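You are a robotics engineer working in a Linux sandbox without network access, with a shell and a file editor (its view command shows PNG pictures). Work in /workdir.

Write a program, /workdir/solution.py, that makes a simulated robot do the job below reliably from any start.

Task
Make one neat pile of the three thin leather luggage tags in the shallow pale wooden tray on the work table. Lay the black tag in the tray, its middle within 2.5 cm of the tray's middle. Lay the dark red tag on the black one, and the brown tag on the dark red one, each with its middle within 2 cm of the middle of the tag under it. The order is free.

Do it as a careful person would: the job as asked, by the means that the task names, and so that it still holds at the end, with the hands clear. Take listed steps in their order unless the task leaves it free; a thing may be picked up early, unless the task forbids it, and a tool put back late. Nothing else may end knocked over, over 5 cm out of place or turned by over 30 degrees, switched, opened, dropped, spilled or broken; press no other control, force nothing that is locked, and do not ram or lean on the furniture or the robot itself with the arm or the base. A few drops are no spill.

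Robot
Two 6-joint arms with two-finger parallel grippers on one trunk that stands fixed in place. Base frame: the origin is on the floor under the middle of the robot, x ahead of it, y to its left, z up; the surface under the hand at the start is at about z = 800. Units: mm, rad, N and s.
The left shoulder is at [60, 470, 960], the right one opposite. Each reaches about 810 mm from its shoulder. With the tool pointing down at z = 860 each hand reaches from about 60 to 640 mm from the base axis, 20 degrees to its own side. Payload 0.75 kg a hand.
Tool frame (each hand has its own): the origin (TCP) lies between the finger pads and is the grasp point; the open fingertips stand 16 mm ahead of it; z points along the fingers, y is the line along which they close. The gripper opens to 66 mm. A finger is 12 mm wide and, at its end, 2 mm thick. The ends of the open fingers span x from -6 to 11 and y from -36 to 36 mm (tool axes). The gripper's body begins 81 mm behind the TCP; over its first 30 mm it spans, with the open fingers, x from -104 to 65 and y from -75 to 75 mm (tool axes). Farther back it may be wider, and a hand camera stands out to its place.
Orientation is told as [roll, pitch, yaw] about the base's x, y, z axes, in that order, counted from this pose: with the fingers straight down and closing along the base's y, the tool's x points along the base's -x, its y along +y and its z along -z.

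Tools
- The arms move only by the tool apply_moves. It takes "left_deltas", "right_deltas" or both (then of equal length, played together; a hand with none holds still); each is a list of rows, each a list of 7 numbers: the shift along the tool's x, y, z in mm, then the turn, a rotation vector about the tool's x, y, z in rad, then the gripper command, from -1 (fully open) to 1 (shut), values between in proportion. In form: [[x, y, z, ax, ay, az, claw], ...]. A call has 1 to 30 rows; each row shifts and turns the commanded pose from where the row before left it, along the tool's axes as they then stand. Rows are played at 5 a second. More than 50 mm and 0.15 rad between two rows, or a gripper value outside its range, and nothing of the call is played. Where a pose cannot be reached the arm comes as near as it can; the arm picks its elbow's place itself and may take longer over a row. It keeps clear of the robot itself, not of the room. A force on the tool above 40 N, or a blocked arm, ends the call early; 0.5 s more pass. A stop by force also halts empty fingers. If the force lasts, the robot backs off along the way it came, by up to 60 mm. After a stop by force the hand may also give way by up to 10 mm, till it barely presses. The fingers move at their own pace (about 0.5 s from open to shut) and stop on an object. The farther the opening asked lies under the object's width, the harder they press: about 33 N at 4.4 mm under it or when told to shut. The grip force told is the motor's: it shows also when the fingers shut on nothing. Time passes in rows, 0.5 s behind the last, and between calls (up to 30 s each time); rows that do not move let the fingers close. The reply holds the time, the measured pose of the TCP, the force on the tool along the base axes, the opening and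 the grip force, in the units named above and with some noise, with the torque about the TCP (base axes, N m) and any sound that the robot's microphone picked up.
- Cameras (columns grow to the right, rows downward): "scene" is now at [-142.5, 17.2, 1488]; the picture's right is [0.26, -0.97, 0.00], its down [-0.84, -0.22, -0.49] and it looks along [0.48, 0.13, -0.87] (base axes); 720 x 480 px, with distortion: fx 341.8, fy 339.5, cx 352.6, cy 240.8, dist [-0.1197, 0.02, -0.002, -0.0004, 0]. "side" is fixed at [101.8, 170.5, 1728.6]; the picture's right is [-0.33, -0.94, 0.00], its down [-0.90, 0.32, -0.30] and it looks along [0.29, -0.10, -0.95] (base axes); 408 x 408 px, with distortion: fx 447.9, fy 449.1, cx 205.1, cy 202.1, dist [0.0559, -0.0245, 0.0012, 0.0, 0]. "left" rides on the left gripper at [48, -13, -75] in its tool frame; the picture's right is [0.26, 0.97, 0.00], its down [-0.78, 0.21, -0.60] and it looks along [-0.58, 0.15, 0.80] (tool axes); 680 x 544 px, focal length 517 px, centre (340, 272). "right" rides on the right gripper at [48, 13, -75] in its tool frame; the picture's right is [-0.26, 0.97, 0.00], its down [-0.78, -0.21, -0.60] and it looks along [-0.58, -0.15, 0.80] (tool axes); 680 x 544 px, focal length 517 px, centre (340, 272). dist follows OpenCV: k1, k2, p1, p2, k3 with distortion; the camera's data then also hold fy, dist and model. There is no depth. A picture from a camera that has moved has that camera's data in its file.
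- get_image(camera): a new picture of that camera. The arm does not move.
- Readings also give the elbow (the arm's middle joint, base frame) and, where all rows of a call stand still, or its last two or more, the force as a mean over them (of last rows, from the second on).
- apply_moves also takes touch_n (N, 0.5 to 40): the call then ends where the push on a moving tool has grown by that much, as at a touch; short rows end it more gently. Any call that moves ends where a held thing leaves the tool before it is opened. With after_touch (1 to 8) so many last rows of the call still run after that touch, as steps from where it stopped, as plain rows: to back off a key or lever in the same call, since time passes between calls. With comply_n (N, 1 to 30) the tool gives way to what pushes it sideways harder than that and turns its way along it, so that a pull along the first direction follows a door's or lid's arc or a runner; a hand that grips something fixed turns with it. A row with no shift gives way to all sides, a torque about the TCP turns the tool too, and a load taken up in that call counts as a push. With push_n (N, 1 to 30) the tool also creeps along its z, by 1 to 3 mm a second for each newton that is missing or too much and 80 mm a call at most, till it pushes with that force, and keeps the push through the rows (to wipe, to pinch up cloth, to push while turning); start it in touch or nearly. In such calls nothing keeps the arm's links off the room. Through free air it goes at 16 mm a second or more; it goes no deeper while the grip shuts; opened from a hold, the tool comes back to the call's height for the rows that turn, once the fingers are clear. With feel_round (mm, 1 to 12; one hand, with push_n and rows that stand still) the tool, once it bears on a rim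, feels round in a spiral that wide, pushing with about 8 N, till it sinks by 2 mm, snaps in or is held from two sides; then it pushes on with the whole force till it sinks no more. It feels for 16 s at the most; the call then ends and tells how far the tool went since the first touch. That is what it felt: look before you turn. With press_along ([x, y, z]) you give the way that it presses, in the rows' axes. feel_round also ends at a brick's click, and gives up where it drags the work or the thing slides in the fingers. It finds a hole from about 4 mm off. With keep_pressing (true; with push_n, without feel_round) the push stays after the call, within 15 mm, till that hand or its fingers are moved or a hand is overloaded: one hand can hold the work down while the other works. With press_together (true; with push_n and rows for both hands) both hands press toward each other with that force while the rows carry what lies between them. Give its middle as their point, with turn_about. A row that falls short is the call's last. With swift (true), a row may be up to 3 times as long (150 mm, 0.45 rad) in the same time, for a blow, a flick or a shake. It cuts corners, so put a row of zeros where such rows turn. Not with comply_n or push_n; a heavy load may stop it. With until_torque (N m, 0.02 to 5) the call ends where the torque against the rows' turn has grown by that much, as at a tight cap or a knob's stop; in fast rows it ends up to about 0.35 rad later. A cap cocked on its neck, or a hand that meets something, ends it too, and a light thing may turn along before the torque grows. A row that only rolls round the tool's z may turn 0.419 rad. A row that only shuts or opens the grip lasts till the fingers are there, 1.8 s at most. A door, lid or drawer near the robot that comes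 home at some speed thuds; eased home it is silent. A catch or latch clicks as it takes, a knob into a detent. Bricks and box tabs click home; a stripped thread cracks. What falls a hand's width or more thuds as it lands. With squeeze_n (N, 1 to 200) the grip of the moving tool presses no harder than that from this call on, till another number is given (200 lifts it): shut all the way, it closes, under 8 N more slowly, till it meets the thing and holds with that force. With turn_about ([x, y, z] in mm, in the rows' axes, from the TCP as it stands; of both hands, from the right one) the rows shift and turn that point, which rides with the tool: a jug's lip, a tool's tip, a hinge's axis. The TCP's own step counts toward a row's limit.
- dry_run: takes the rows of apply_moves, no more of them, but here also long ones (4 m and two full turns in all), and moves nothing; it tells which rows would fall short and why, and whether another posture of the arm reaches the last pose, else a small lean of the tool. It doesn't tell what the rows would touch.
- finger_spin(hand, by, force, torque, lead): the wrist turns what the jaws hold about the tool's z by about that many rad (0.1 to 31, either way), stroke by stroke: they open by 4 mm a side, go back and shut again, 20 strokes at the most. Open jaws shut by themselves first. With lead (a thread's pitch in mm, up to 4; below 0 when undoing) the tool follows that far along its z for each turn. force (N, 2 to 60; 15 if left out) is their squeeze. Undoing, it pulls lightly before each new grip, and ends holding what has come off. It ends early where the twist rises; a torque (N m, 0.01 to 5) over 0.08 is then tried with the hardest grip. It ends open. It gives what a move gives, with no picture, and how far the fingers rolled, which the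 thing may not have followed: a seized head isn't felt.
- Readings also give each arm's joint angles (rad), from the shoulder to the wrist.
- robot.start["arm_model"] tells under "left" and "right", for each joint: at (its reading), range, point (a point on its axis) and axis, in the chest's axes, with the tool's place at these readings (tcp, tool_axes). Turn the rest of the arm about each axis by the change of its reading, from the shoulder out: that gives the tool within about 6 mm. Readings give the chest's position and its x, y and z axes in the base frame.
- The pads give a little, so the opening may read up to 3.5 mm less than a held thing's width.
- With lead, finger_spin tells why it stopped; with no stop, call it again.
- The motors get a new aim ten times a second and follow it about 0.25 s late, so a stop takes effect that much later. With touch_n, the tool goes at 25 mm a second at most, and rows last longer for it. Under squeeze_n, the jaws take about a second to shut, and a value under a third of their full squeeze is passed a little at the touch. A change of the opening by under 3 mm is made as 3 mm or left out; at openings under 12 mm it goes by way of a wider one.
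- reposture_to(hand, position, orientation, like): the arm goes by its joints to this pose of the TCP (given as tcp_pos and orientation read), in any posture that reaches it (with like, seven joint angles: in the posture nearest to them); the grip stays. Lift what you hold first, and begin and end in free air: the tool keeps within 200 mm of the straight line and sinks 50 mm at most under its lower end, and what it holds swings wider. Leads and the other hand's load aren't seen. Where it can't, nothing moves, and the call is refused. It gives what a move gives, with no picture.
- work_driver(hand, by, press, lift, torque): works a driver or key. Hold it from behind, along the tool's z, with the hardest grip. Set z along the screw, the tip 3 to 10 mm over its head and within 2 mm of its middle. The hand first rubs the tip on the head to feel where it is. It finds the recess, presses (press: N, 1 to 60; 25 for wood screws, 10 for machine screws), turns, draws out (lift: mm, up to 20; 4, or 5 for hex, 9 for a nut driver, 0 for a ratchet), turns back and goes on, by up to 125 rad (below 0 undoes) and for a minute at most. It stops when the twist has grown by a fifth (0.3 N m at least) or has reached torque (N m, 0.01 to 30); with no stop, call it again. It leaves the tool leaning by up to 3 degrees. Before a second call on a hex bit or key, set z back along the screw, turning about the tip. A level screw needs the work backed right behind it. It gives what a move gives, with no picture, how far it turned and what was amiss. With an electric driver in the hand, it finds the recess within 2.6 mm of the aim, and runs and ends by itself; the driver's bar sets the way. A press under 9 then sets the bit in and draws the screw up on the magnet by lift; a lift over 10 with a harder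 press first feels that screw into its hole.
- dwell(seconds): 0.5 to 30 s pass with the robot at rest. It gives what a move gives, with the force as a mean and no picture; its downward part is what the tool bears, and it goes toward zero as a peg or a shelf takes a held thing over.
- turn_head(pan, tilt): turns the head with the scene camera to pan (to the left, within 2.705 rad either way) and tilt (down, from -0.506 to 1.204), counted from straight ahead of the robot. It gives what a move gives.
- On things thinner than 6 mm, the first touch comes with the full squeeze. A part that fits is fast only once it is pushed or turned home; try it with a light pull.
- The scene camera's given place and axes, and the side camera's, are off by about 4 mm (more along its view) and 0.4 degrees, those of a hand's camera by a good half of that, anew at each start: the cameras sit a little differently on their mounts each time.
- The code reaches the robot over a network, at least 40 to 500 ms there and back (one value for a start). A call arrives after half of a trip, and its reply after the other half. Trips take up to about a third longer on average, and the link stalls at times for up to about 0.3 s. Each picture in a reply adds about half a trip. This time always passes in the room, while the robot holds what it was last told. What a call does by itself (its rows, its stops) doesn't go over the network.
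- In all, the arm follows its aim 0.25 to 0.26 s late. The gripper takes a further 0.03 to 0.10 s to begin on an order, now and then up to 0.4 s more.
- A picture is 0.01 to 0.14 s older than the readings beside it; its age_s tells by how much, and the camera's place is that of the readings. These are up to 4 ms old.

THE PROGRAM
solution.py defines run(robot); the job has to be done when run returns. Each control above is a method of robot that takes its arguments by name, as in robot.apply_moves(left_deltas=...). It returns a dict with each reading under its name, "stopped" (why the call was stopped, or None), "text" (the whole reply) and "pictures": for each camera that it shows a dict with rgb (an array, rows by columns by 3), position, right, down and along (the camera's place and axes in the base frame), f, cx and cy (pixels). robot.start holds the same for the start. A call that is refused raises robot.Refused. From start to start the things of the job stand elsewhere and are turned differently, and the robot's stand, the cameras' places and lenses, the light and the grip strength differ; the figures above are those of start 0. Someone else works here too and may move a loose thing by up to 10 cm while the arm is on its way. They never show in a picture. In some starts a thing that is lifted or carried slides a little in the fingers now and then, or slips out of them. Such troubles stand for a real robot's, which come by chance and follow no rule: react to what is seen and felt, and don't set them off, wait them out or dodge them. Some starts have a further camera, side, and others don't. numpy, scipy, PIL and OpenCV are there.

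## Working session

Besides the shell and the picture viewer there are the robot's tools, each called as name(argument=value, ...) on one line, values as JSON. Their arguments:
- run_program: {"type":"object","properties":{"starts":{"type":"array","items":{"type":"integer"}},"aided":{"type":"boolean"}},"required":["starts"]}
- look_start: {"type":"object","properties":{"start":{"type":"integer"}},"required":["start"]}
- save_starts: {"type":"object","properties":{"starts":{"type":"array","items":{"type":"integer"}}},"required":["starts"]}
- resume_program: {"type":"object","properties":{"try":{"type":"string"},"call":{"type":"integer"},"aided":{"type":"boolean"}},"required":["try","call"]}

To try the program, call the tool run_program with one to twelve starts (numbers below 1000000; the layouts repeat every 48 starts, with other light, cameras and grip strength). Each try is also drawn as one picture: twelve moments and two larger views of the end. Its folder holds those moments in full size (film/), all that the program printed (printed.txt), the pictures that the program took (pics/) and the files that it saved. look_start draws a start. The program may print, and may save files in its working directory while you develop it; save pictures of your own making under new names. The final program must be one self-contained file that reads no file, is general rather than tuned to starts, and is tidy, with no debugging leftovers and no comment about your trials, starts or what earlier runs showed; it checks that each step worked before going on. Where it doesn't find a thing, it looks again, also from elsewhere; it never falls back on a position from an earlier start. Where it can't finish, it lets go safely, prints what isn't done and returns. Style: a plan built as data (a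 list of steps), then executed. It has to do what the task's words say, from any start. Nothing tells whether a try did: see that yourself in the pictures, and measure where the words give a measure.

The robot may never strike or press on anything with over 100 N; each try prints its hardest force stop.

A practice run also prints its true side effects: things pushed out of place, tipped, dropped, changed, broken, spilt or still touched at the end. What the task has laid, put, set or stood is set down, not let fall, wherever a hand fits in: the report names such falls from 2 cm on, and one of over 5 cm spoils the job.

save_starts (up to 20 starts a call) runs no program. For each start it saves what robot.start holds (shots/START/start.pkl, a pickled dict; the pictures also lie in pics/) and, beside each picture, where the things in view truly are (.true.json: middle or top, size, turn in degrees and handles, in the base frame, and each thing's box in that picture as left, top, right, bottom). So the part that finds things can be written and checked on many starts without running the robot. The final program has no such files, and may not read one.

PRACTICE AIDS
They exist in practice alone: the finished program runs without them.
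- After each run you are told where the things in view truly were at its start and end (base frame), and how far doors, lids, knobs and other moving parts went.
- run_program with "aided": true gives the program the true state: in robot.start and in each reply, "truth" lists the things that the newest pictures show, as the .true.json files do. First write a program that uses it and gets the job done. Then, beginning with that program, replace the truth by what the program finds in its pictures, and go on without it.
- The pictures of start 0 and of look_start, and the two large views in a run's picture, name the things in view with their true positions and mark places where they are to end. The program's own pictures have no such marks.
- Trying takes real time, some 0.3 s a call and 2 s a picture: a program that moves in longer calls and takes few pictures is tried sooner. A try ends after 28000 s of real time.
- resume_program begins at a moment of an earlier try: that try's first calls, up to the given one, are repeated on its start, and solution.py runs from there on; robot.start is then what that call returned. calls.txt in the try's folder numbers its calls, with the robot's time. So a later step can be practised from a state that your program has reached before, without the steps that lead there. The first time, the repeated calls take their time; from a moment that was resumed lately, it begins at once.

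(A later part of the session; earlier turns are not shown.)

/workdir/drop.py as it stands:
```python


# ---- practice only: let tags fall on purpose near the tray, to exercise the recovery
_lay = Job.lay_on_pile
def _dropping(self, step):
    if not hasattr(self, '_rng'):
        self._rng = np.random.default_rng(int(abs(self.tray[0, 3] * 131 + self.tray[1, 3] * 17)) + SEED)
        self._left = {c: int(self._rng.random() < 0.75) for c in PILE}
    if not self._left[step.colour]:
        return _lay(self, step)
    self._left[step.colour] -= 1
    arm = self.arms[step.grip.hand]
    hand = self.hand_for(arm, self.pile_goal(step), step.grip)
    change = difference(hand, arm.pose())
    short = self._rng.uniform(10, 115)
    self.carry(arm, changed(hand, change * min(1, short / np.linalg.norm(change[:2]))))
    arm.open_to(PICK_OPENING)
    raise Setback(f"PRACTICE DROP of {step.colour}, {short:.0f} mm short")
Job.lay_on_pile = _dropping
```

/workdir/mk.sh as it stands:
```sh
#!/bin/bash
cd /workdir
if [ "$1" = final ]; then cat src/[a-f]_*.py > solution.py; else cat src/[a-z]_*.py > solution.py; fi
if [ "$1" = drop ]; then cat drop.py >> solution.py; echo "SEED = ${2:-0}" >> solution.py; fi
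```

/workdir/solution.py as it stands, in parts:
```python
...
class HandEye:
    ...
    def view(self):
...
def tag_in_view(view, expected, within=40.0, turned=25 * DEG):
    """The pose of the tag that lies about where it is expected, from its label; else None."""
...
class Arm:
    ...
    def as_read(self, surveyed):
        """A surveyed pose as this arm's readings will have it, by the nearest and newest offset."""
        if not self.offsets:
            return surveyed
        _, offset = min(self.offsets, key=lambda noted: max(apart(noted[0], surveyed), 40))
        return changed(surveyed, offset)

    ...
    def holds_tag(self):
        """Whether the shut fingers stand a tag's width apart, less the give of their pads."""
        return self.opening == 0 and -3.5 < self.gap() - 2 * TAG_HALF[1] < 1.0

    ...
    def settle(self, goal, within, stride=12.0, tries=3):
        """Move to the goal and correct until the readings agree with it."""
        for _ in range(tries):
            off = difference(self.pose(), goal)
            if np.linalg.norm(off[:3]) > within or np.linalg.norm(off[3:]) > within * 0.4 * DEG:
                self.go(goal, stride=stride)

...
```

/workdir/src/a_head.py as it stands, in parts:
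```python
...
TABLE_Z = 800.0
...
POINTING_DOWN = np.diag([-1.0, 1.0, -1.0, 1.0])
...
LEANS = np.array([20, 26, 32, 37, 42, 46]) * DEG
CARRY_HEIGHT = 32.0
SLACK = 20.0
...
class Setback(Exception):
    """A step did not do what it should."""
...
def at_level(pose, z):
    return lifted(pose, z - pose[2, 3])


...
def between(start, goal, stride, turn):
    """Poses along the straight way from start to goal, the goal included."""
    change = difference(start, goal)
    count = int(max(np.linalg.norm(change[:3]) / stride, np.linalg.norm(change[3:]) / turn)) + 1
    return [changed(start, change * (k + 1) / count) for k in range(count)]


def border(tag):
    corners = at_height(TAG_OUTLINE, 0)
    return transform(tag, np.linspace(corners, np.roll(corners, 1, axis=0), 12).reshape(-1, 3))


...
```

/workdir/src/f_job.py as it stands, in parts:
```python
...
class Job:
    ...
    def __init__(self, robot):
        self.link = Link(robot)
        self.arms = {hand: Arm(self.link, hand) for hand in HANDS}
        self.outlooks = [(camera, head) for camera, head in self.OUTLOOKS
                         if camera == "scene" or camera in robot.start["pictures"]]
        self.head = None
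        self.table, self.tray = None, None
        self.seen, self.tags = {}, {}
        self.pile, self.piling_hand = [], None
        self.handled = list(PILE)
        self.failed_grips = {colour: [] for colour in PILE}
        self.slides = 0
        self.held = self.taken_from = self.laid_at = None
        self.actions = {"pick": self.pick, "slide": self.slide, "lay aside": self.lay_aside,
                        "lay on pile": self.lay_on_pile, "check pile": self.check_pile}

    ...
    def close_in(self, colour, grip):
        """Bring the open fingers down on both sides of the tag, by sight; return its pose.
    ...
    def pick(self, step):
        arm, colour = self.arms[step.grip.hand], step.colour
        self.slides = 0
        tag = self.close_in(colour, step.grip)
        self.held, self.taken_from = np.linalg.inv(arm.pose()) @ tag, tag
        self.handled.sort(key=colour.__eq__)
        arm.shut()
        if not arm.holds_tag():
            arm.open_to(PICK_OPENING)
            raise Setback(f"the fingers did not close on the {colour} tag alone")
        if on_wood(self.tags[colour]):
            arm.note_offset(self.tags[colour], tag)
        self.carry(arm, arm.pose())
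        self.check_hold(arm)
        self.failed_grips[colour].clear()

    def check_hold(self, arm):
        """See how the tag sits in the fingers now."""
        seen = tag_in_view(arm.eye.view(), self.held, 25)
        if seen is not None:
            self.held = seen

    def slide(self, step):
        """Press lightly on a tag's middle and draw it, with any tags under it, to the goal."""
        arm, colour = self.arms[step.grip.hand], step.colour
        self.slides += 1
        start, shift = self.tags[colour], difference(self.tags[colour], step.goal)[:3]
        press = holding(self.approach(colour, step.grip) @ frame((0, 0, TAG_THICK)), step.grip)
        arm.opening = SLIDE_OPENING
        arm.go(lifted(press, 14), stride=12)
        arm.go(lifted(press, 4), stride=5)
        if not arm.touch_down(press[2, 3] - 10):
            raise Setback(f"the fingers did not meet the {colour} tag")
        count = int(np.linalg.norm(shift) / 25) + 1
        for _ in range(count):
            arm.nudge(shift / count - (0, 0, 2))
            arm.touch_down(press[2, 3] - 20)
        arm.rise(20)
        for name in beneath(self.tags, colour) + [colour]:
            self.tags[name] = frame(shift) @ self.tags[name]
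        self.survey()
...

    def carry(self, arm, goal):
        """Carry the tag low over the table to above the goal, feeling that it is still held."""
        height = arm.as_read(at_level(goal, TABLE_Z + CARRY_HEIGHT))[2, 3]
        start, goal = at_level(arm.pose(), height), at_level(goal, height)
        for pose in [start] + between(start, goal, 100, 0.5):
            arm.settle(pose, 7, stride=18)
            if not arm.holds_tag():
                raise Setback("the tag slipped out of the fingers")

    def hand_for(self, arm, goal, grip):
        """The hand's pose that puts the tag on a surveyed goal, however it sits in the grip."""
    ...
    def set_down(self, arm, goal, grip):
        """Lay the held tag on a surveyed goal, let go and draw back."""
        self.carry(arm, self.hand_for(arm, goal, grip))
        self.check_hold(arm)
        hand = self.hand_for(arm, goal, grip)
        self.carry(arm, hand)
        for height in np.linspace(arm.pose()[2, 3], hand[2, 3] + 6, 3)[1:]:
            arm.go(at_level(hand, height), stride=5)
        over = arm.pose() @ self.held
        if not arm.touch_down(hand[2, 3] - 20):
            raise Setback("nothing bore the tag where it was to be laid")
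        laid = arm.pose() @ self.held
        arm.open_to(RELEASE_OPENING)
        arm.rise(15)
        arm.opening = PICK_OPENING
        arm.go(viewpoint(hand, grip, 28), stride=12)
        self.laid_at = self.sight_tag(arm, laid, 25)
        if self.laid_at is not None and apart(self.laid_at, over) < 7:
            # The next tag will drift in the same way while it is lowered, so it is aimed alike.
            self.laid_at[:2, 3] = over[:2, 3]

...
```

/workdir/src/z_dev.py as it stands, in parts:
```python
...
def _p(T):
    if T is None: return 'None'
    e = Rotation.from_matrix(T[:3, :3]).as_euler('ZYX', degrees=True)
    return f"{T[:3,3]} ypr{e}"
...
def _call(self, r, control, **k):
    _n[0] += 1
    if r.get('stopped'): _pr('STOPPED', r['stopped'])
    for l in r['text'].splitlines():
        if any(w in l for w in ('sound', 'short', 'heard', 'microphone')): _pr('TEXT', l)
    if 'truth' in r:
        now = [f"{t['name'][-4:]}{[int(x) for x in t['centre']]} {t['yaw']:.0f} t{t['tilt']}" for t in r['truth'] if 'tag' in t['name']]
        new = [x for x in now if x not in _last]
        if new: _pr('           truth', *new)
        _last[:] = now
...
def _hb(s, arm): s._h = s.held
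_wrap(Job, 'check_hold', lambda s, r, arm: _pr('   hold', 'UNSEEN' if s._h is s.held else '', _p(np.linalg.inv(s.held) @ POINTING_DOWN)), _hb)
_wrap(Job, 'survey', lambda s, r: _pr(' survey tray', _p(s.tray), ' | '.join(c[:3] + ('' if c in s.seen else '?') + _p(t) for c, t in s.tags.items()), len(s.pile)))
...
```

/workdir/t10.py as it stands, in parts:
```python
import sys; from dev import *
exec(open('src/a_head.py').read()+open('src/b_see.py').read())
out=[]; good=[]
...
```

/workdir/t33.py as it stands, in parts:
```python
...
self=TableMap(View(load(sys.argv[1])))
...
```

```bash
cd /workdir && cp -r src src_v3 && python - <<'E'
import re
p='src/f_job.py'; s=open(p).read()
def rep(a,b):
    global s
    assert s.count(a)==1,(s.count(a),a)
    s=s.replace(a,b)
rep("self.held = self.taken_from = self.laid_at = None","self.gripped = self.held = self.taken_from = self.laid_at = None")
rep('''        tag = self.close_in(colour, step.grip)
        self.held, self.taken_from = np.linalg.inv(arm.pose()) @ tag, tag
''','''        tag = self.taken_from = self.close_in(colour, step.grip)
        self.gripped = self.held = np.linalg.inv(arm.pose()) @ tag
''')
rep('''        self.carry(arm, arm.pose())
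        self.check_hold(arm)
        self.failed_grips[colour].clear()

    def check_hold(self, arm):
        """See how the tag sits in the fingers now."""
        seen = tag_in_view(arm.eye.view(), self.held, 25)
        if seen is not None:
            self.held = seen

''','''        self.carry(arm, arm.pose())
        self.failed_grips[colour].clear()

''')
rep('''    def carry(self, arm, goal):
        """Carry the tag low over the table to above the goal, feeling that it is still held."""
        height = arm.as_read(at_level(goal, TABLE_Z + CARRY_HEIGHT))[2, 3]
        start, goal = at_level(arm.pose(), height), at_level(goal, height)
        for pose in [start] + between(start, goal, 100, 0.5):
            arm.settle(pose, 7, stride=18)
            if not arm.holds_tag():
                raise Setback("the tag slipped out of the fingers")
''','''    def check_hold(self, arm):
        """Feel that the tag is still held, and see how it sits in the fingers now."""
        if not arm.holds_tag():
            raise Setback("the tag slipped out of the fingers")
        seen = tag_in_view(arm.eye.view(), self.held, 25)
        if seen is not None:
            self.held = seen

    def droop(self):
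        """How far the held tag's lowest corner has sunk since the tag was gripped."""
        return -border(np.linalg.inv(self.gripped) @ self.held)[:, 2].min()

    def carry(self, arm, goal):
        """Carry the tag low over the table to above the goal, checking the hold at each stage.

        The hand rises by as much as the tag droops, so that it clears the tray's rim and the pile.
        """
        level = arm.as_read(at_level(goal, TABLE_Z + CARRY_HEIGHT))[2, 3]
        for stage in between(at_level(arm.pose(), level), at_level(goal, level), 100, 0.5):
            height = level + np.clip(self.droop(), 0, MOST_DROOP)
            arm.settle(at_level(arm.pose(), height), 5, stride=18)
            arm.settle(at_level(stage, height), 7, stride=18)
            self.check_hold(arm)
''')
rep('''        self.carry(arm, self.hand_for(arm, goal, grip))
        self.check_hold(arm)
''','''        self.carry(arm, self.hand_for(arm, goal, grip))
''')
open(p,'w').write(s)
p='src/a_head.py'; s=open(p).read()
rep("CARRY_HEIGHT = 32.0","CARRY_HEIGHT, MOST_DROOP = 34.0, 12.0")
open(p,'w').write(s)
p='src/z_dev.py'; s=open(p).read()
rep("t{t['tilt']}\"","t{t['tilt']} foot{t['foot_top_z'][0]:.0f}\"")
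rep("_p(np.linalg.inv(s.held) @ POINTING_DOWN)), _hb)","'droop', round(s.droop(), 1), _p(np.linalg.inv(s.held) @ POINTING_DOWN)), _hb)")
open(p,'w').write(s)
E
./mk.sh && python -m py_compile solution.py && grep -ln "Planner" t*.py
```

```text
t37.py
t40.py
```

run_program(starts=[961,495,499,587,635,80], aided=true)

```text
start 961: the program ran to its end; ended at 332 s after 227 calls; force stops 0; side effects: none; picture: runs/036_start961/film.png
truly, at the start (base frame, mm): leather luggage tag middle [411.0, 203.0, 802.0], turned 180.0 degrees; leather tag tray middle [547.0, 67.0, 806.0], turned 97.0 degrees; leather luggage tag middle [461.0, -118.0, 802.0], turned 180.0 degrees; leather luggage tag middle [286.0, 356.0, 802.0], turned 180.0 degrees; work table right drawer middle [472.0, -125.0, 694.0], slid to 0.0 (shut 0.0, open 323.0); wool ball middle [630.0, -239.0, 839.0], turned -150.0 degrees; rechargeable battery middle [650.0, 270.0, 817.0], turned -92.0 degrees; rechargeable battery middle [650.0, 350.0, 817.0], turned -96.0 degrees; work table middle drawer middle [472.0, 450.0, 694.0], slid to 0.0 (shut 0.0, open 323.0); rechargeable battery middle [650.0, 443.0, 817.0], turned -88.0 degrees; battery tray middle [680.0, 310.0, 808.0], turned -90.0 degrees; battery tester test button middle [695.0, 88.0, 830.0], slid to -0.0 (shut 0.0, open 3.0); spare battery dish middle [680.0, 443.0, 808.0], turned -90.0 degrees; thimble middle [660.0, 515.0, 815.0], turned -90.0 degrees; rechargeable battery middle [710.0, 443.0, 817.0], turned -84.0 degrees; battery tester middle [710.0, 120.0, 822.0], turned -84.0 degrees
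truly, at the end (base frame, mm): leather luggage tag middle [546.0, 72.0, 806.0], turned 28.0 degrees; leather tag tray middle [547.0, 67.0, 806.0], turned 97.0 degrees; leather luggage tag middle [546.0, 76.0, 811.0], turned 27.0 degrees; leather luggage tag middle [549.0, 74.0, 816.0], turned 27.0 degrees; work table middle drawer middle [472.0, 450.0, 694.0], slid to 0.0 (shut 0.0, open 323.0); rechargeable battery middle [650.0, 443.0, 817.0], turned -88.0 degrees; rechargeable battery middle [650.0, 350.0, 817.0], turned -96.0 degrees; wool ball middle [630.0, -239.0, 839.0], turned -150.0 degrees; rechargeable battery middle [650.0, 270.0, 817.0], turned -92.0 degrees; thimble middle [660.0, 515.0, 815.0], turned -90.0 degrees; spare battery dish middle [680.0, 443.0, 808.0], turned -90.0 degrees; battery tray middle [680.0, 310.0, 808.0], turned -90.0 degrees; flower brooch middle [660.0, 575.0, 809.0], turned -90.0 degrees; rechargeable battery middle [710.0, 443.0, 817.0], turned -84.0 degrees; jewellery tray middle [660.0, 580.0, 806.0], turned -90.0 degrees; work table right drawer middle [472.0, -125.0, 694.0], slid to 0.0 (shut 0.0, open 323.0)
truly, parts that move: work table right drawer slides from 0 (shut) to 323 (open) mm: 0 at the start, 0 to 0 on the way, 0 at the end; work table middle drawer slides from 0 (shut) to 323 (open) mm: 0 at the start, 0 to 0 on the way, 0 at the end; battery tester test button slides from 0 (shut) to 3 (open) mm: -0 at the start, -0 to -0 on the way, -0 at the end; battery tester bay contact spring slides from 0 (shut) to 3 (open) mm: -0 at the start, -0 to -0 on the way, -0 at the end; camping lantern switch slides from 0 (shut) to 24 (open) mm: 0 at the start, 0 to 0 on the way, 0 at the end; battery charger front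 bay contact spring slides from 0 (shut) to 3 (open) mm: -0 at the start, -0 to -0 on the way, -0 at the end
Setback: the hand camera does not see the dark red tag where it was.
The three tags are piled in the tray.

start 495: the program ran to its end; ended at 194 s after 182 calls; force stops 0; side effects: none; picture: runs/036_start495/film.png
truly, at the start (base frame, mm): leather luggage tag middle [301.0, 77.0, 802.0], turned 180.0 degrees; leather tag tray middle [616.0, -63.0, 806.0], turned -164.0 degrees; leather luggage tag middle [312.0, -37.0, 802.0], turned 180.0 degrees; leather luggage tag middle [497.0, 186.0, 802.0], turned 180.0 degrees; rechargeable battery middle [650.0, 320.0, 817.0], turned -92.0 degrees; battery tester test button middle [695.0, 138.0, 830.0], slid to -0.0 (shut 0.0, open 3.0); work table right drawer middle [472.0, -75.0, 694.0], slid to 0.0 (shut 0.0, open 323.0); battery tester middle [710.0, 170.0, 822.0], turned -84.0 degrees; rechargeable battery middle [650.0, 400.0, 817.0], turned -96.0 degrees; battery tester bay contact spring middle [735.0, 197.0, 838.0], slid to -0.0 (shut 0.0, open 3.0); battery tray middle [680.0, 360.0, 808.0], turned -90.0 degrees; wool ball middle [630.0, -366.0, 839.0], turned -150.0 degrees; work table middle drawer middle [472.0, 500.0, 694.0], slid to 0.0 (shut 0.0, open 323.0); rechargeable battery middle [650.0, 493.0, 817.0], turned -88.0 degrees
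truly, at the end (base frame, mm): leather luggage tag middle [608.0, -66.0, 807.0], turned 128.0 degrees; leather tag tray middle [616.0, -63.0, 806.0], turned -164.0 degrees; leather luggage tag middle [611.0, -65.0, 811.0], turned 129.0 degrees; leather luggage tag middle [605.0, -65.0, 816.0], turned 128.0 degrees; wool ball middle [630.0, -366.0, 839.0], turned -150.0 degrees; work table middle drawer middle [472.0, 500.0, 694.0], slid to 0.0 (shut 0.0, open 323.0); rechargeable battery middle [650.0, 400.0, 817.0], turned -96.0 degrees; rechargeable battery middle [650.0, 320.0, 817.0], turned -92.0 degrees; rechargeable battery middle [650.0, 493.0, 817.0], turned -88.0 degrees; battery tray middle [680.0, 360.0, 808.0], turned -90.0 degrees; spare battery dish middle [680.0, 493.0, 808.0], turned -90.0 degrees; thimble middle [660.0, 565.0, 815.0], turned -90.0 degrees; rechargeable battery middle [710.0, 493.0, 817.0], turned -84.0 degrees; flower brooch middle [660.0, 625.0, 809.0], turned -90.0 degrees; jewellery tray middle [660.0, 630.0, 806.0], turned -90.0 degrees
truly, parts that move: battery tester test button slides from 0 (shut) to 3 (open) mm: -0 at the start, -0 to -0 on the way, -0 at the end; work table right drawer slides from 0 (shut) to 323 (open) mm: 0 at the start, 0 to 0 on the way, 0 at the end; battery tester bay contact spring slides from 0 (shut) to 3 (open) mm: -0 at the start, -0 to -0 on the way, -0 at the end; work table middle drawer slides from 0 (shut) to 323 (open) mm: 0 at the start, 0 to 0 on the way, 0 at the end; eyelet press lever turns from 0 (shut) to 55 (open) degrees: -0 at the start, -0 to -0 on the way, -0 at the end; wool winder spindle turns from 0 (shut) to 360 (open) degrees: 0 at the start, 0 to 0 on the way, 0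 at the end
The three tags are piled in the tray.

start 499: the program ran to its end; ended at 180 s after 173 calls; force stops 0; side effects: none; picture: runs/036_start499/film.png
truly, at the start (base frame, mm): leather luggage tag middle [239.0, 2.0, 802.0], turned 180.0 degrees; leather tag tray middle [474.0, -94.0, 806.0], turned -5.0 degrees; leather luggage tag middle [387.0, -250.0, 802.0], turned 180.0 degrees; leather luggage tag middle [295.0, 177.0, 802.0], turned 180.0 degrees; wool ball middle [518.0, -400.0, 839.0], turned -150.0 degrees; work table right drawer middle [422.0, -175.0, 694.0], slid to 0.0 (shut 0.0, open 323.0); rechargeable battery middle [600.0, 220.0, 817.0], turned -92.0 degrees; battery tester test button middle [645.0, 38.0, 830.0], slid to -0.0 (shut 0.0, open 3.0); battery tester middle [660.0, 70.0, 822.0], turned -84.0 degrees; wool winder crank middle [745.0, -524.0, 874.0], turned to 0.0 degrees (shut 0.0, open 360.0); battery tester bay contact spring middle [685.0, 97.0, 838.0], slid to -0.0 (shut 0.0, open 3.0)
truly, at the end (base frame, mm): leather luggage tag middle [473.0, -92.0, 807.0], turned -134.0 degrees; leather tag tray middle [474.0, -94.0, 806.0], turned -5.0 degrees; leather luggage tag middle [472.0, -82.0, 811.0], turned -133.0 degrees; leather luggage tag middle [473.0, -88.0, 816.0], turned -135.0 degrees; wool ball middle [518.0, -400.0, 839.0], turned -150.0 degrees; work table middle drawer middle [422.0, 400.0, 694.0], slid to 0.0 (shut 0.0, open 323.0); rechargeable battery middle [600.0, 393.0, 817.0], turned -88.0 degrees; thimble middle [610.0, 465.0, 815.0], turned -90.0 degrees; rechargeable battery middle [600.0, 300.0, 817.0], turned -96.0 degrees; spare battery dish middle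 [630.0, 393.0, 808.0], turned -90.0 degrees; flower brooch middle [610.0, 525.0, 809.0], turned -90.0 degrees; jewellery tray middle [610.0, 530.0, 806.0], turned -90.0 degrees; rechargeable battery middle [600.0, 220.0, 817.0], turned -92.0 degrees; rechargeable battery middle [660.0, 393.0, 817.0], turned -84.0 degrees; battery tray middle [630.0, 260.0, 808.0], turned -90.0 degrees; baby's bangle middle [610.0, 585.0, 808.0], turned -90.0 degrees
truly, parts that move: work table right drawer slides from 0 (shut) to 323 (open) mm: 0 at the start, 0 to 0 on the way, 0 at the end; battery tester test button slides from 0 (shut) to 3 (open) mm: -0 at the start, -0 to -0 on the way, -0 at the end; wool winder crank turns from 0 (shut) to 360 (open) degrees: 0 at the start, 0 to 0 on the way, 0 at the end; battery tester bay contact spring slides from 0 (shut) to 3 (open) mm: -0 at the start, -0 to -0 on the way, -0 at the end; work table middle drawer slides from 0 (shut) to 323 (open) mm: 0 at the start, 0 to 0 on the way, 0 at the end
The three tags are piled in the tray.

start 587: the program ran to its end; ended at 203 s after 181 calls; force stops 0; side effects: none; picture: runs/036_start587/film.png
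truly, at the start (base frame, mm): leather luggage tag middle [417.0, 67.0, 802.0], turned 180.0 degrees; leather tag tray middle [604.0, -11.0, 806.0], turned -96.0 degrees; leather luggage tag middle [395.0, -82.0, 802.0], turned 180.0 degrees; leather luggage tag middle [500.0, 210.0, 802.0], turned 180.0 degrees; work table right drawer middle [522.0, -125.0, 694.0], slid to 0.0 (shut 0.0, open 323.0)
truly, at the end (base frame, mm): leather luggage tag middle [599.0, -8.0, 807.0], turned 131.0 degrees; leather tag tray middle [604.0, -11.0, 806.0], turned -96.0 degrees; leather luggage tag middle [599.0, -7.0, 811.0], turned 132.0 degrees; leather luggage tag middle [598.0, -9.0, 816.0], turned 133.0 degrees; work table middle drawer middle [522.0, 450.0, 694.0], slid to 0.0 (shut 0.0, open 323.0); wool ball middle [710.0, -350.0, 839.0], turned -150.0 degrees; rechargeable battery middle [700.0, 350.0, 817.0], turned -96.0 degrees; rechargeable battery middle [700.0, 443.0, 817.0], turned -88.0 degrees; rechargeable battery middle [700.0, 270.0, 817.0], turned -92.0 degrees; thimble middle [710.0, 515.0, 815.0], turned -90.0 degrees; spare battery dish middle [730.0, 443.0, 808.0], turned -90.0 degrees; battery tray middle [730.0, 310.0, 808.0], turned -90.0 degrees
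truly, parts that move: work table right drawer slides from 0 (shut) to 323 (open) mm: 0 at the start, 0 to 0 on the way, 0 at the end; work table middle drawer slides from 0 (shut) to 323 (open) mm: 0 at the start, 0 to 0 on the way, 0 at the end; battery tester test button slides from 0 (shut) to 3 (open) mm: -0 at the start, -0 to -0 on the way, -0 at the end; battery tester bay contact spring slides from 0 (shut) to 3 (open) mm: -0 at the start, -0 to -0 on the way, -0 at the end; eyelet press lever turns from 0 (shut) to 55 (open) degrees: -0 at the start, -0 to -0 on the way, -0 at the end
Setback: the hand camera does not see the brown tag where it was.
The three tags are piled in the tray.

start 635: the program ran to its end; ended at 190 s after 155 calls; force stops 0; side effects: none; picture: runs/036_start635/film.png
truly, at the start (base frame, mm): leather luggage tag middle [417.0, 67.0, 802.0], turned 180.0 degrees; leather tag tray middle [604.0, -11.0, 806.0], turned -96.0 degrees; leather luggage tag middle [395.0, -82.0, 802.0], turned 180.0 degrees; leather luggage tag middle [500.0, 210.0, 802.0], turned 180.0 degrees; rechargeable battery middle [700.0, 270.0, 817.0], turned -92.0 degrees; work table right drawer middle [522.0, -125.0, 694.0], slid to 0.0 (shut 0.0, open 323.0); rechargeable battery middle [700.0, 350.0, 817.0], turned -96.0 degrees
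truly, at the end (base frame, mm): leather luggage tag middle [597.0, -11.0, 807.0], turned -135.0 degrees; leather tag tray middle [604.0, -11.0, 806.0], turned -96.0 degrees; leather luggage tag middle [599.0, -13.0, 811.0], turned -135.0 degrees; leather luggage tag middle [601.0, -15.0, 816.0], turned -136.0 degrees; work table middle drawer middle [522.0, 450.0, 694.0], slid to 0.0 (shut 0.0, open 323.0); wool ball middle [710.0, -350.0, 839.0], turned -150.0 degrees; rechargeable battery middle [700.0, 350.0, 817.0], turned -96.0 degrees; rechargeable battery middle [700.0, 443.0, 817.0], turned -88.0 degrees; rechargeable battery middle [700.0, 270.0, 817.0], turned -92.0 degrees; thimble middle [710.0, 515.0, 815.0], turned -90.0 degrees; spare battery dish middle [730.0, 443.0, 808.0], turned -90.0 degrees; work table right drawer middle [522.0, -125.0, 694.0], slid to 0.0 (shut 0.0, open 323.0); battery tray middle [730.0, 310.0, 808.0], turned -90.0 degrees
truly, parts that move: work table right drawer slides from 0 (shut) to 323 (open) mm: 0 at the start, 0 to 0 on the way, 0 at the end; work table middle drawer slides from 0 (shut) to 323 (open) mm: 0 at the start, 0 to 0 on the way, 0 at the end; battery tester test button slides from 0 (shut) to 3 (open) mm: -0 at the start, -0 to -0 on the way, -0 at the end; battery tester bay contact spring slides from 0 (shut) to 3 (open) mm: -0 at the start, -0 to -0 on the way, -0 at the end; eyelet press lever turns from 0 (shut) to 55 (open) degrees: -0 at the start, -0 to -0 on the way, -0 at the end
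Setback: stopped in row 3 (left hand): the held thing left the tool; the commanded pose is now the measured one.
The three tags are piled in the tray.

start 80: the program ran to its end; ended at 233 s after 190 calls; force stops 0; side effects: none; picture: runs/036_start80/film.png
truly, at the start (base frame, mm): leather luggage tag middle [405.0, -124.0, 802.0], turned 180.0 degrees; leather tag tray middle [571.0, -218.0, 806.0], turned 111.0 degrees; leather luggage tag middle [379.0, -238.0, 802.0], turned 180.0 degrees; leather luggage tag middle [565.0, 38.0, 802.0], turned 180.0 degrees; work table right drawer middle [522.0, -175.0, 694.0], slid to 0.0 (shut 0.0, open 323.0); wool ball middle [680.0, -489.0, 839.0], turned -150.0 degrees; battery tester middle [760.0, 70.0, 822.0], turned -84.0 degrees
truly, at the end (base frame, mm): leather luggage tag middle [573.0, -219.0, 807.0], turned -179.0 degrees; leather tag tray middle [571.0, -218.0, 806.0], turned 111.0 degrees; leather luggage tag middle [571.0, -217.0, 811.0], turned -179.0 degrees; leather luggage tag middle [569.0, -222.0, 816.0], turned -180.0 degrees; work table middle drawer middle [522.0, 400.0, 694.0], slid to 0.0 (shut 0.0, open 323.0); wool ball middle [680.0, -489.0, 839.0], turned -150.0 degrees; rechargeable battery middle [700.0, 393.0, 817.0], turned -88.0 degrees; rechargeable battery middle [700.0, 300.0, 817.0], turned -96.0 degrees; thimble middle [710.0, 465.0, 815.0], turned -90.0 degrees; work table right drawer middle [522.0, -175.0, 694.0], slid to 0.0 (shut 0.0, open 323.0); flower brooch middle [710.0, 525.0, 809.0], turned -90.0 degrees; spare battery dish middle [730.0, 393.0, 808.0], turned -90.0 degrees; jewellery tray middle [710.0, 530.0, 806.0], turned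 -90.0 degrees; rechargeable battery middle [700.0, 220.0, 817.0], turned -92.0 degrees
truly, parts that move: work table right drawer slides from 0 (shut) to 323 (open) mm: 0 at the start, 0 to 0 on the way, 0 at the end; work table middle drawer slides from 0 (shut) to 323 (open) mm: 0 at the start, 0 to 0 on the way, 0 at the end; battery tester test button slides from 0 (shut) to 3 (open) mm: -0 at the start, -0 to -0 on the way, -0 at the end; battery tester bay contact spring slides from 0 (shut) to 3 (open) mm: -0 at the start, -0 to -0 on the way, -0 at the end; wool winder crank turns from 0 (shut) to 360 (open) degrees: 0 at the start, 0 to 0 on the way, 0 at the end; eyelet press lever turns from 0 (shut) to 55 (open) degrees: -0 at the start, -0 to -0 on the way, -0 at the end; wool winder spindle turns from 0 (shut) to 360 (open) degrees: 0 at the start, 0 to 0 on the way, 0 at the end
The three tags are piled in the tray.
```

```bash
cd /workdir && cat > t41.py <<'E'
import glob,re,sys,numpy as np
rows=[];unseen=0
for f in sorted(glob.glob(f'runs/{sys.argv[1]}_*/log.txt')):
    last=None;out=[]
    for l in open(f):
        if 'STEP' in l: out.append('\n   '+l.split('STEP ')[1][:22].strip()+':')
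        if 'SETBACK' in l: out.append('SETBACK')
        if 'truth' in l:
            for m in re.finditer(r' tag\[(-?\d+), (-?\d+), (\d+)\] (-?\d+) t(\d+) foot(\d+)',l):
                if int(m[3])>819: last=tuple(map(int,m.groups()))
        if ' hold ' in l and last:
            d=float(re.search(r'droop (-?[\d.]+)',l)[1]); unseen+='UNSEEN' in l
            rows.append((last[2]-800,last[5]-800,last[4],d)); out.append(f"{last[5]-800}/{last[4]}°/{d:.0f}"+('?' if 'UNSEEN' in l else ''))
    print(f,' '.join(x for x in out if 'check pile' not in x))
r=np.array(rows);print(len(r),'unseen',unseen,'centre foot tilt droop');print(np.percentile(r,[0,5,50,95,100],axis=0))
E
python t41.py 036
```

```text
runs/036_start495/log.txt 
   pick black right end3: 33/2°/2 
   lay on pile black righ: 33/1°/2 31/1°/2 32/0°/2 28/2°/4 28/2°/4 28/2°/4 
   pick dark red right en: 34/1°/1 
   lay on pile dark red r: 38/1°/3 32/3°/3 30/3°/3 30/3°/3 30/3°/3 
   pick brown left end0 l: 34/0°/0 
   lay aside brown left e: 38/1°/0 32/1°/0 32/1°/0 
   pick brown right end3: 33/0°/0 
   lay on pile brown righ: 37/1°/0 32/0°/0 32/0°/0 32/0°/0
runs/036_start499/log.txt 
   pick black right end3: 33/0°/0 
   lay on pile black righ: 37/0°/0 29/1°/0 31/1°/0 31/1°/0 31/1°/0 
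   pick dark red right en: 30/1°/-0 
   lay on pile dark red r: 36/1°/-0 30/2°/0 30/2°/-0 30/2°/-0 
   pick brown left end0 l: 30/1°/0? 
   lay aside brown left e: 31/1°/0? 31/1°/0? 
   pick brown right end3: 32/0°/-0 
   lay on pile brown righ: 36/0°/-0 29/2°/0 30/2°/0 30/2°/0 30/2°/0
runs/036_start587/log.txt 
   pick black right end3: 34/2°/2 
   lay on pile black righ: 39/2°/2 36/2°/2 36/2°/2 36/2°/2 
   pick dark red right en: 34/0°/0 
   lay on pile dark red r: 37/0°/0 32/0°/0 32/1°/0 32/1°/0 32/1°/0 
   pick brown left end0 l: 33/0°/0 
   lay aside brown left e: 33/0°/0 33/1°/0 32/1°/0 32/1°/0 
   pick brown right end3: SETBACK 
   pick brown right end3: 33/0°/0 
   lay on pile brown righ: 40/1°/0 30/1°/0 34/0°/0 34/0°/0 34/0°/0
runs/036_start635/log.txt 
   pick black left end0 l: 36/1°/0 
   lay on pile black left: 38/1°/0 32/1°/0 32/1°/0 32/1°/0 
   pick dark red left end: SETBACK 
   pick dark red left end: 33/1°/0 
   lay on pile dark red l: 32/1°/0 30/0°/0 28/1°/0 28/1°/0 28/1°/0 
   pick brown left end0 l: 35/1°/0 
   lay on pile brown left: 24/5°/5 28/5°/5 28/4°/5 30/1°/5 31/1°/5
runs/036_start80/log.txt 
   pick black right end3: 32/0°/0 
   lay on pile black righ: 33/0°/-0 28/0°/0 28/0°/0 28/0°/-0 
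   pick dark red right en: 30/0°/0 
   lay on pile dark red r: 33/0°/0 29/0°/0 29/0°/0 29/0°/0 
   slide brown left end1: 
   pick brown left end0 l: 34/0°/0 
   lay aside brown left e: 33/1°/0 33/1°/0 
   pick brown right end3: 33/1°/0 
   lay on pile brown righ: 36/1°/0 36/1°/0 33/0°/0 33/0°/0 33/0°/0
runs/036_start961/log.txt 
   pick black left end3 l: 32/0°/0 
   lay on pile black left: 38/1°/0 33/1°/0 26/8°/9 41/8°/9 36/8°/9 35/8°/9 44/0°/9 44/0°/9 
   pick dark red right en: SETBACK 
   pick dark red right en: 33/0°/0 
   lay aside dark red rig: 34/1°/0 35/0°/0 34/1°/0 33/2°/0 33/2°/0 
   pick dark red left end: 33/1°/0 
   lay on pile dark red l: 27/1°/0 29/3°/5 37/3°/5 32/0°/5 33/0°/5 
   pick brown left end3 l: 32/1°/0 
   lay on pile brown left: 24/1°/0 25/1°/0 26/1°/0 31/1°/0 29/1°/0 27/2°/2 27/2°/2 27/2°/2
130 unseen 3 centre foot tilt droop
[[27.   24.    0.    0.  ]
 [31.   27.    0.    0.  ]
 [35.   32.    1.    0.2 ]
 [42.   38.    3.55  5.2 ]
 [49.   44.    8.    8.6 ]]
```

```bash
cd /workdir && sed -i 's/CARRY_HEIGHT, MOST_DROOP = 34.0, 12.0/CARRY_HEIGHT, MOST_DROOP = 34.0, 10.0/' src/a_head.py && ./mk.sh final && cp solution.py final_v4.py && python -m py_compile solution.py && (python -m pyflakes solution.py 2>&1 | head); awk 'length>100' solution.py | wc -l; md5sum solution.py; diff final_v3.py solution.py; grep -n "open(\|truth\|log\b" solution.py
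```

```text
python3.13: No module named pyflakes
0
ce203768da6c51b5df9969d94c76b4e1  solution.py
45c45
< CARRY_HEIGHT = 32.0
---
> CARRY_HEIGHT, MOST_DROOP = 34.0, 10.0
1025c1025
<         self.held = self.taken_from = self.laid_at = None
---
>         self.gripped = self.held = self.taken_from = self.laid_at = None
1209,1210c1209,1210
<         tag = self.close_in(colour, step.grip)
<         self.held, self.taken_from = np.linalg.inv(arm.pose()) @ tag, tag
---
>         tag = self.taken_from = self.close_in(colour, step.grip)
>         self.gripped = self.held = np.linalg.inv(arm.pose()) @ tag
1219d1218
<         self.check_hold(arm)
1222,1227d1220
<     def check_hold(self, arm):
<         """See how the tag sits in the fingers now."""
<         seen = tag_in_view(arm.eye.view(), self.held, 25)
<         if seen is not None:
<             self.held = seen
< 
1252a1246,1257
>     def check_hold(self, arm):
>         """Feel that the tag is still held, and see how it sits in the fingers now."""
>         if not arm.holds_tag():
>             raise Setback("the tag slipped out of the fingers")
>         seen = tag_in_view(arm.eye.view(), self.held, 25)
>         if seen is not None:
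>             self.held = seen
> 
>     def droop(self):
>         """How far the held tag's lowest corner has sunk since the tag was gripped."""
>         return -border(np.linalg.inv(self.gripped) @ self.held)[:, 2].min()
> 
1254,1260c1259,1268
<         """Carry the tag low over the table to above the goal, feeling that it is still held."""
<         height = arm.as_read(at_level(goal, TABLE_Z + CARRY_HEIGHT))[2, 3]
<         start, goal = at_level(arm.pose(), height), at_level(goal, height)
<         for pose in [start] + between(start, goal, 100, 0.5):
<             arm.settle(pose, 7, stride=18)
<             if not arm.holds_tag():
<                 raise Setback("the tag slipped out of the fingers")
---
>         """Carry the tag low over the table to above the goal, checking the hold at each stage.
> 
>         The hand rises by as much as the tag droops, so that it clears the tray's rim and the pile.
>         """
>         level = arm.as_read(at_level(goal, TABLE_Z + CARRY_HEIGHT))[2, 3]
>         for stage in between(at_level(arm.pose(), level), at_level(goal, level), 100, 0.5):
>             height = level + np.clip(self.droop(), 0, MOST_DROOP)
>             arm.settle(at_level(arm.pose(), height), 5, stride=18)
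>             arm.settle(at_level(stage, height), 7, stride=18)
>             self.check_hold(arm)
1278d1285
<         self.check_hold(arm)
341:            return 6 * paling + np.log(np.sqrt(straight) + 0.002 + 0.004 * hidden)
355:        shade = np.log(rgb.sum(axis=2) + 30)
357:        paleness = np.log((rgb[..., 2] + 10) / (rgb[..., 0] + 10))
477:        smooth = np.log(cv2.GaussianBlur(grey, (0, 0), 1.5) + 20)
```

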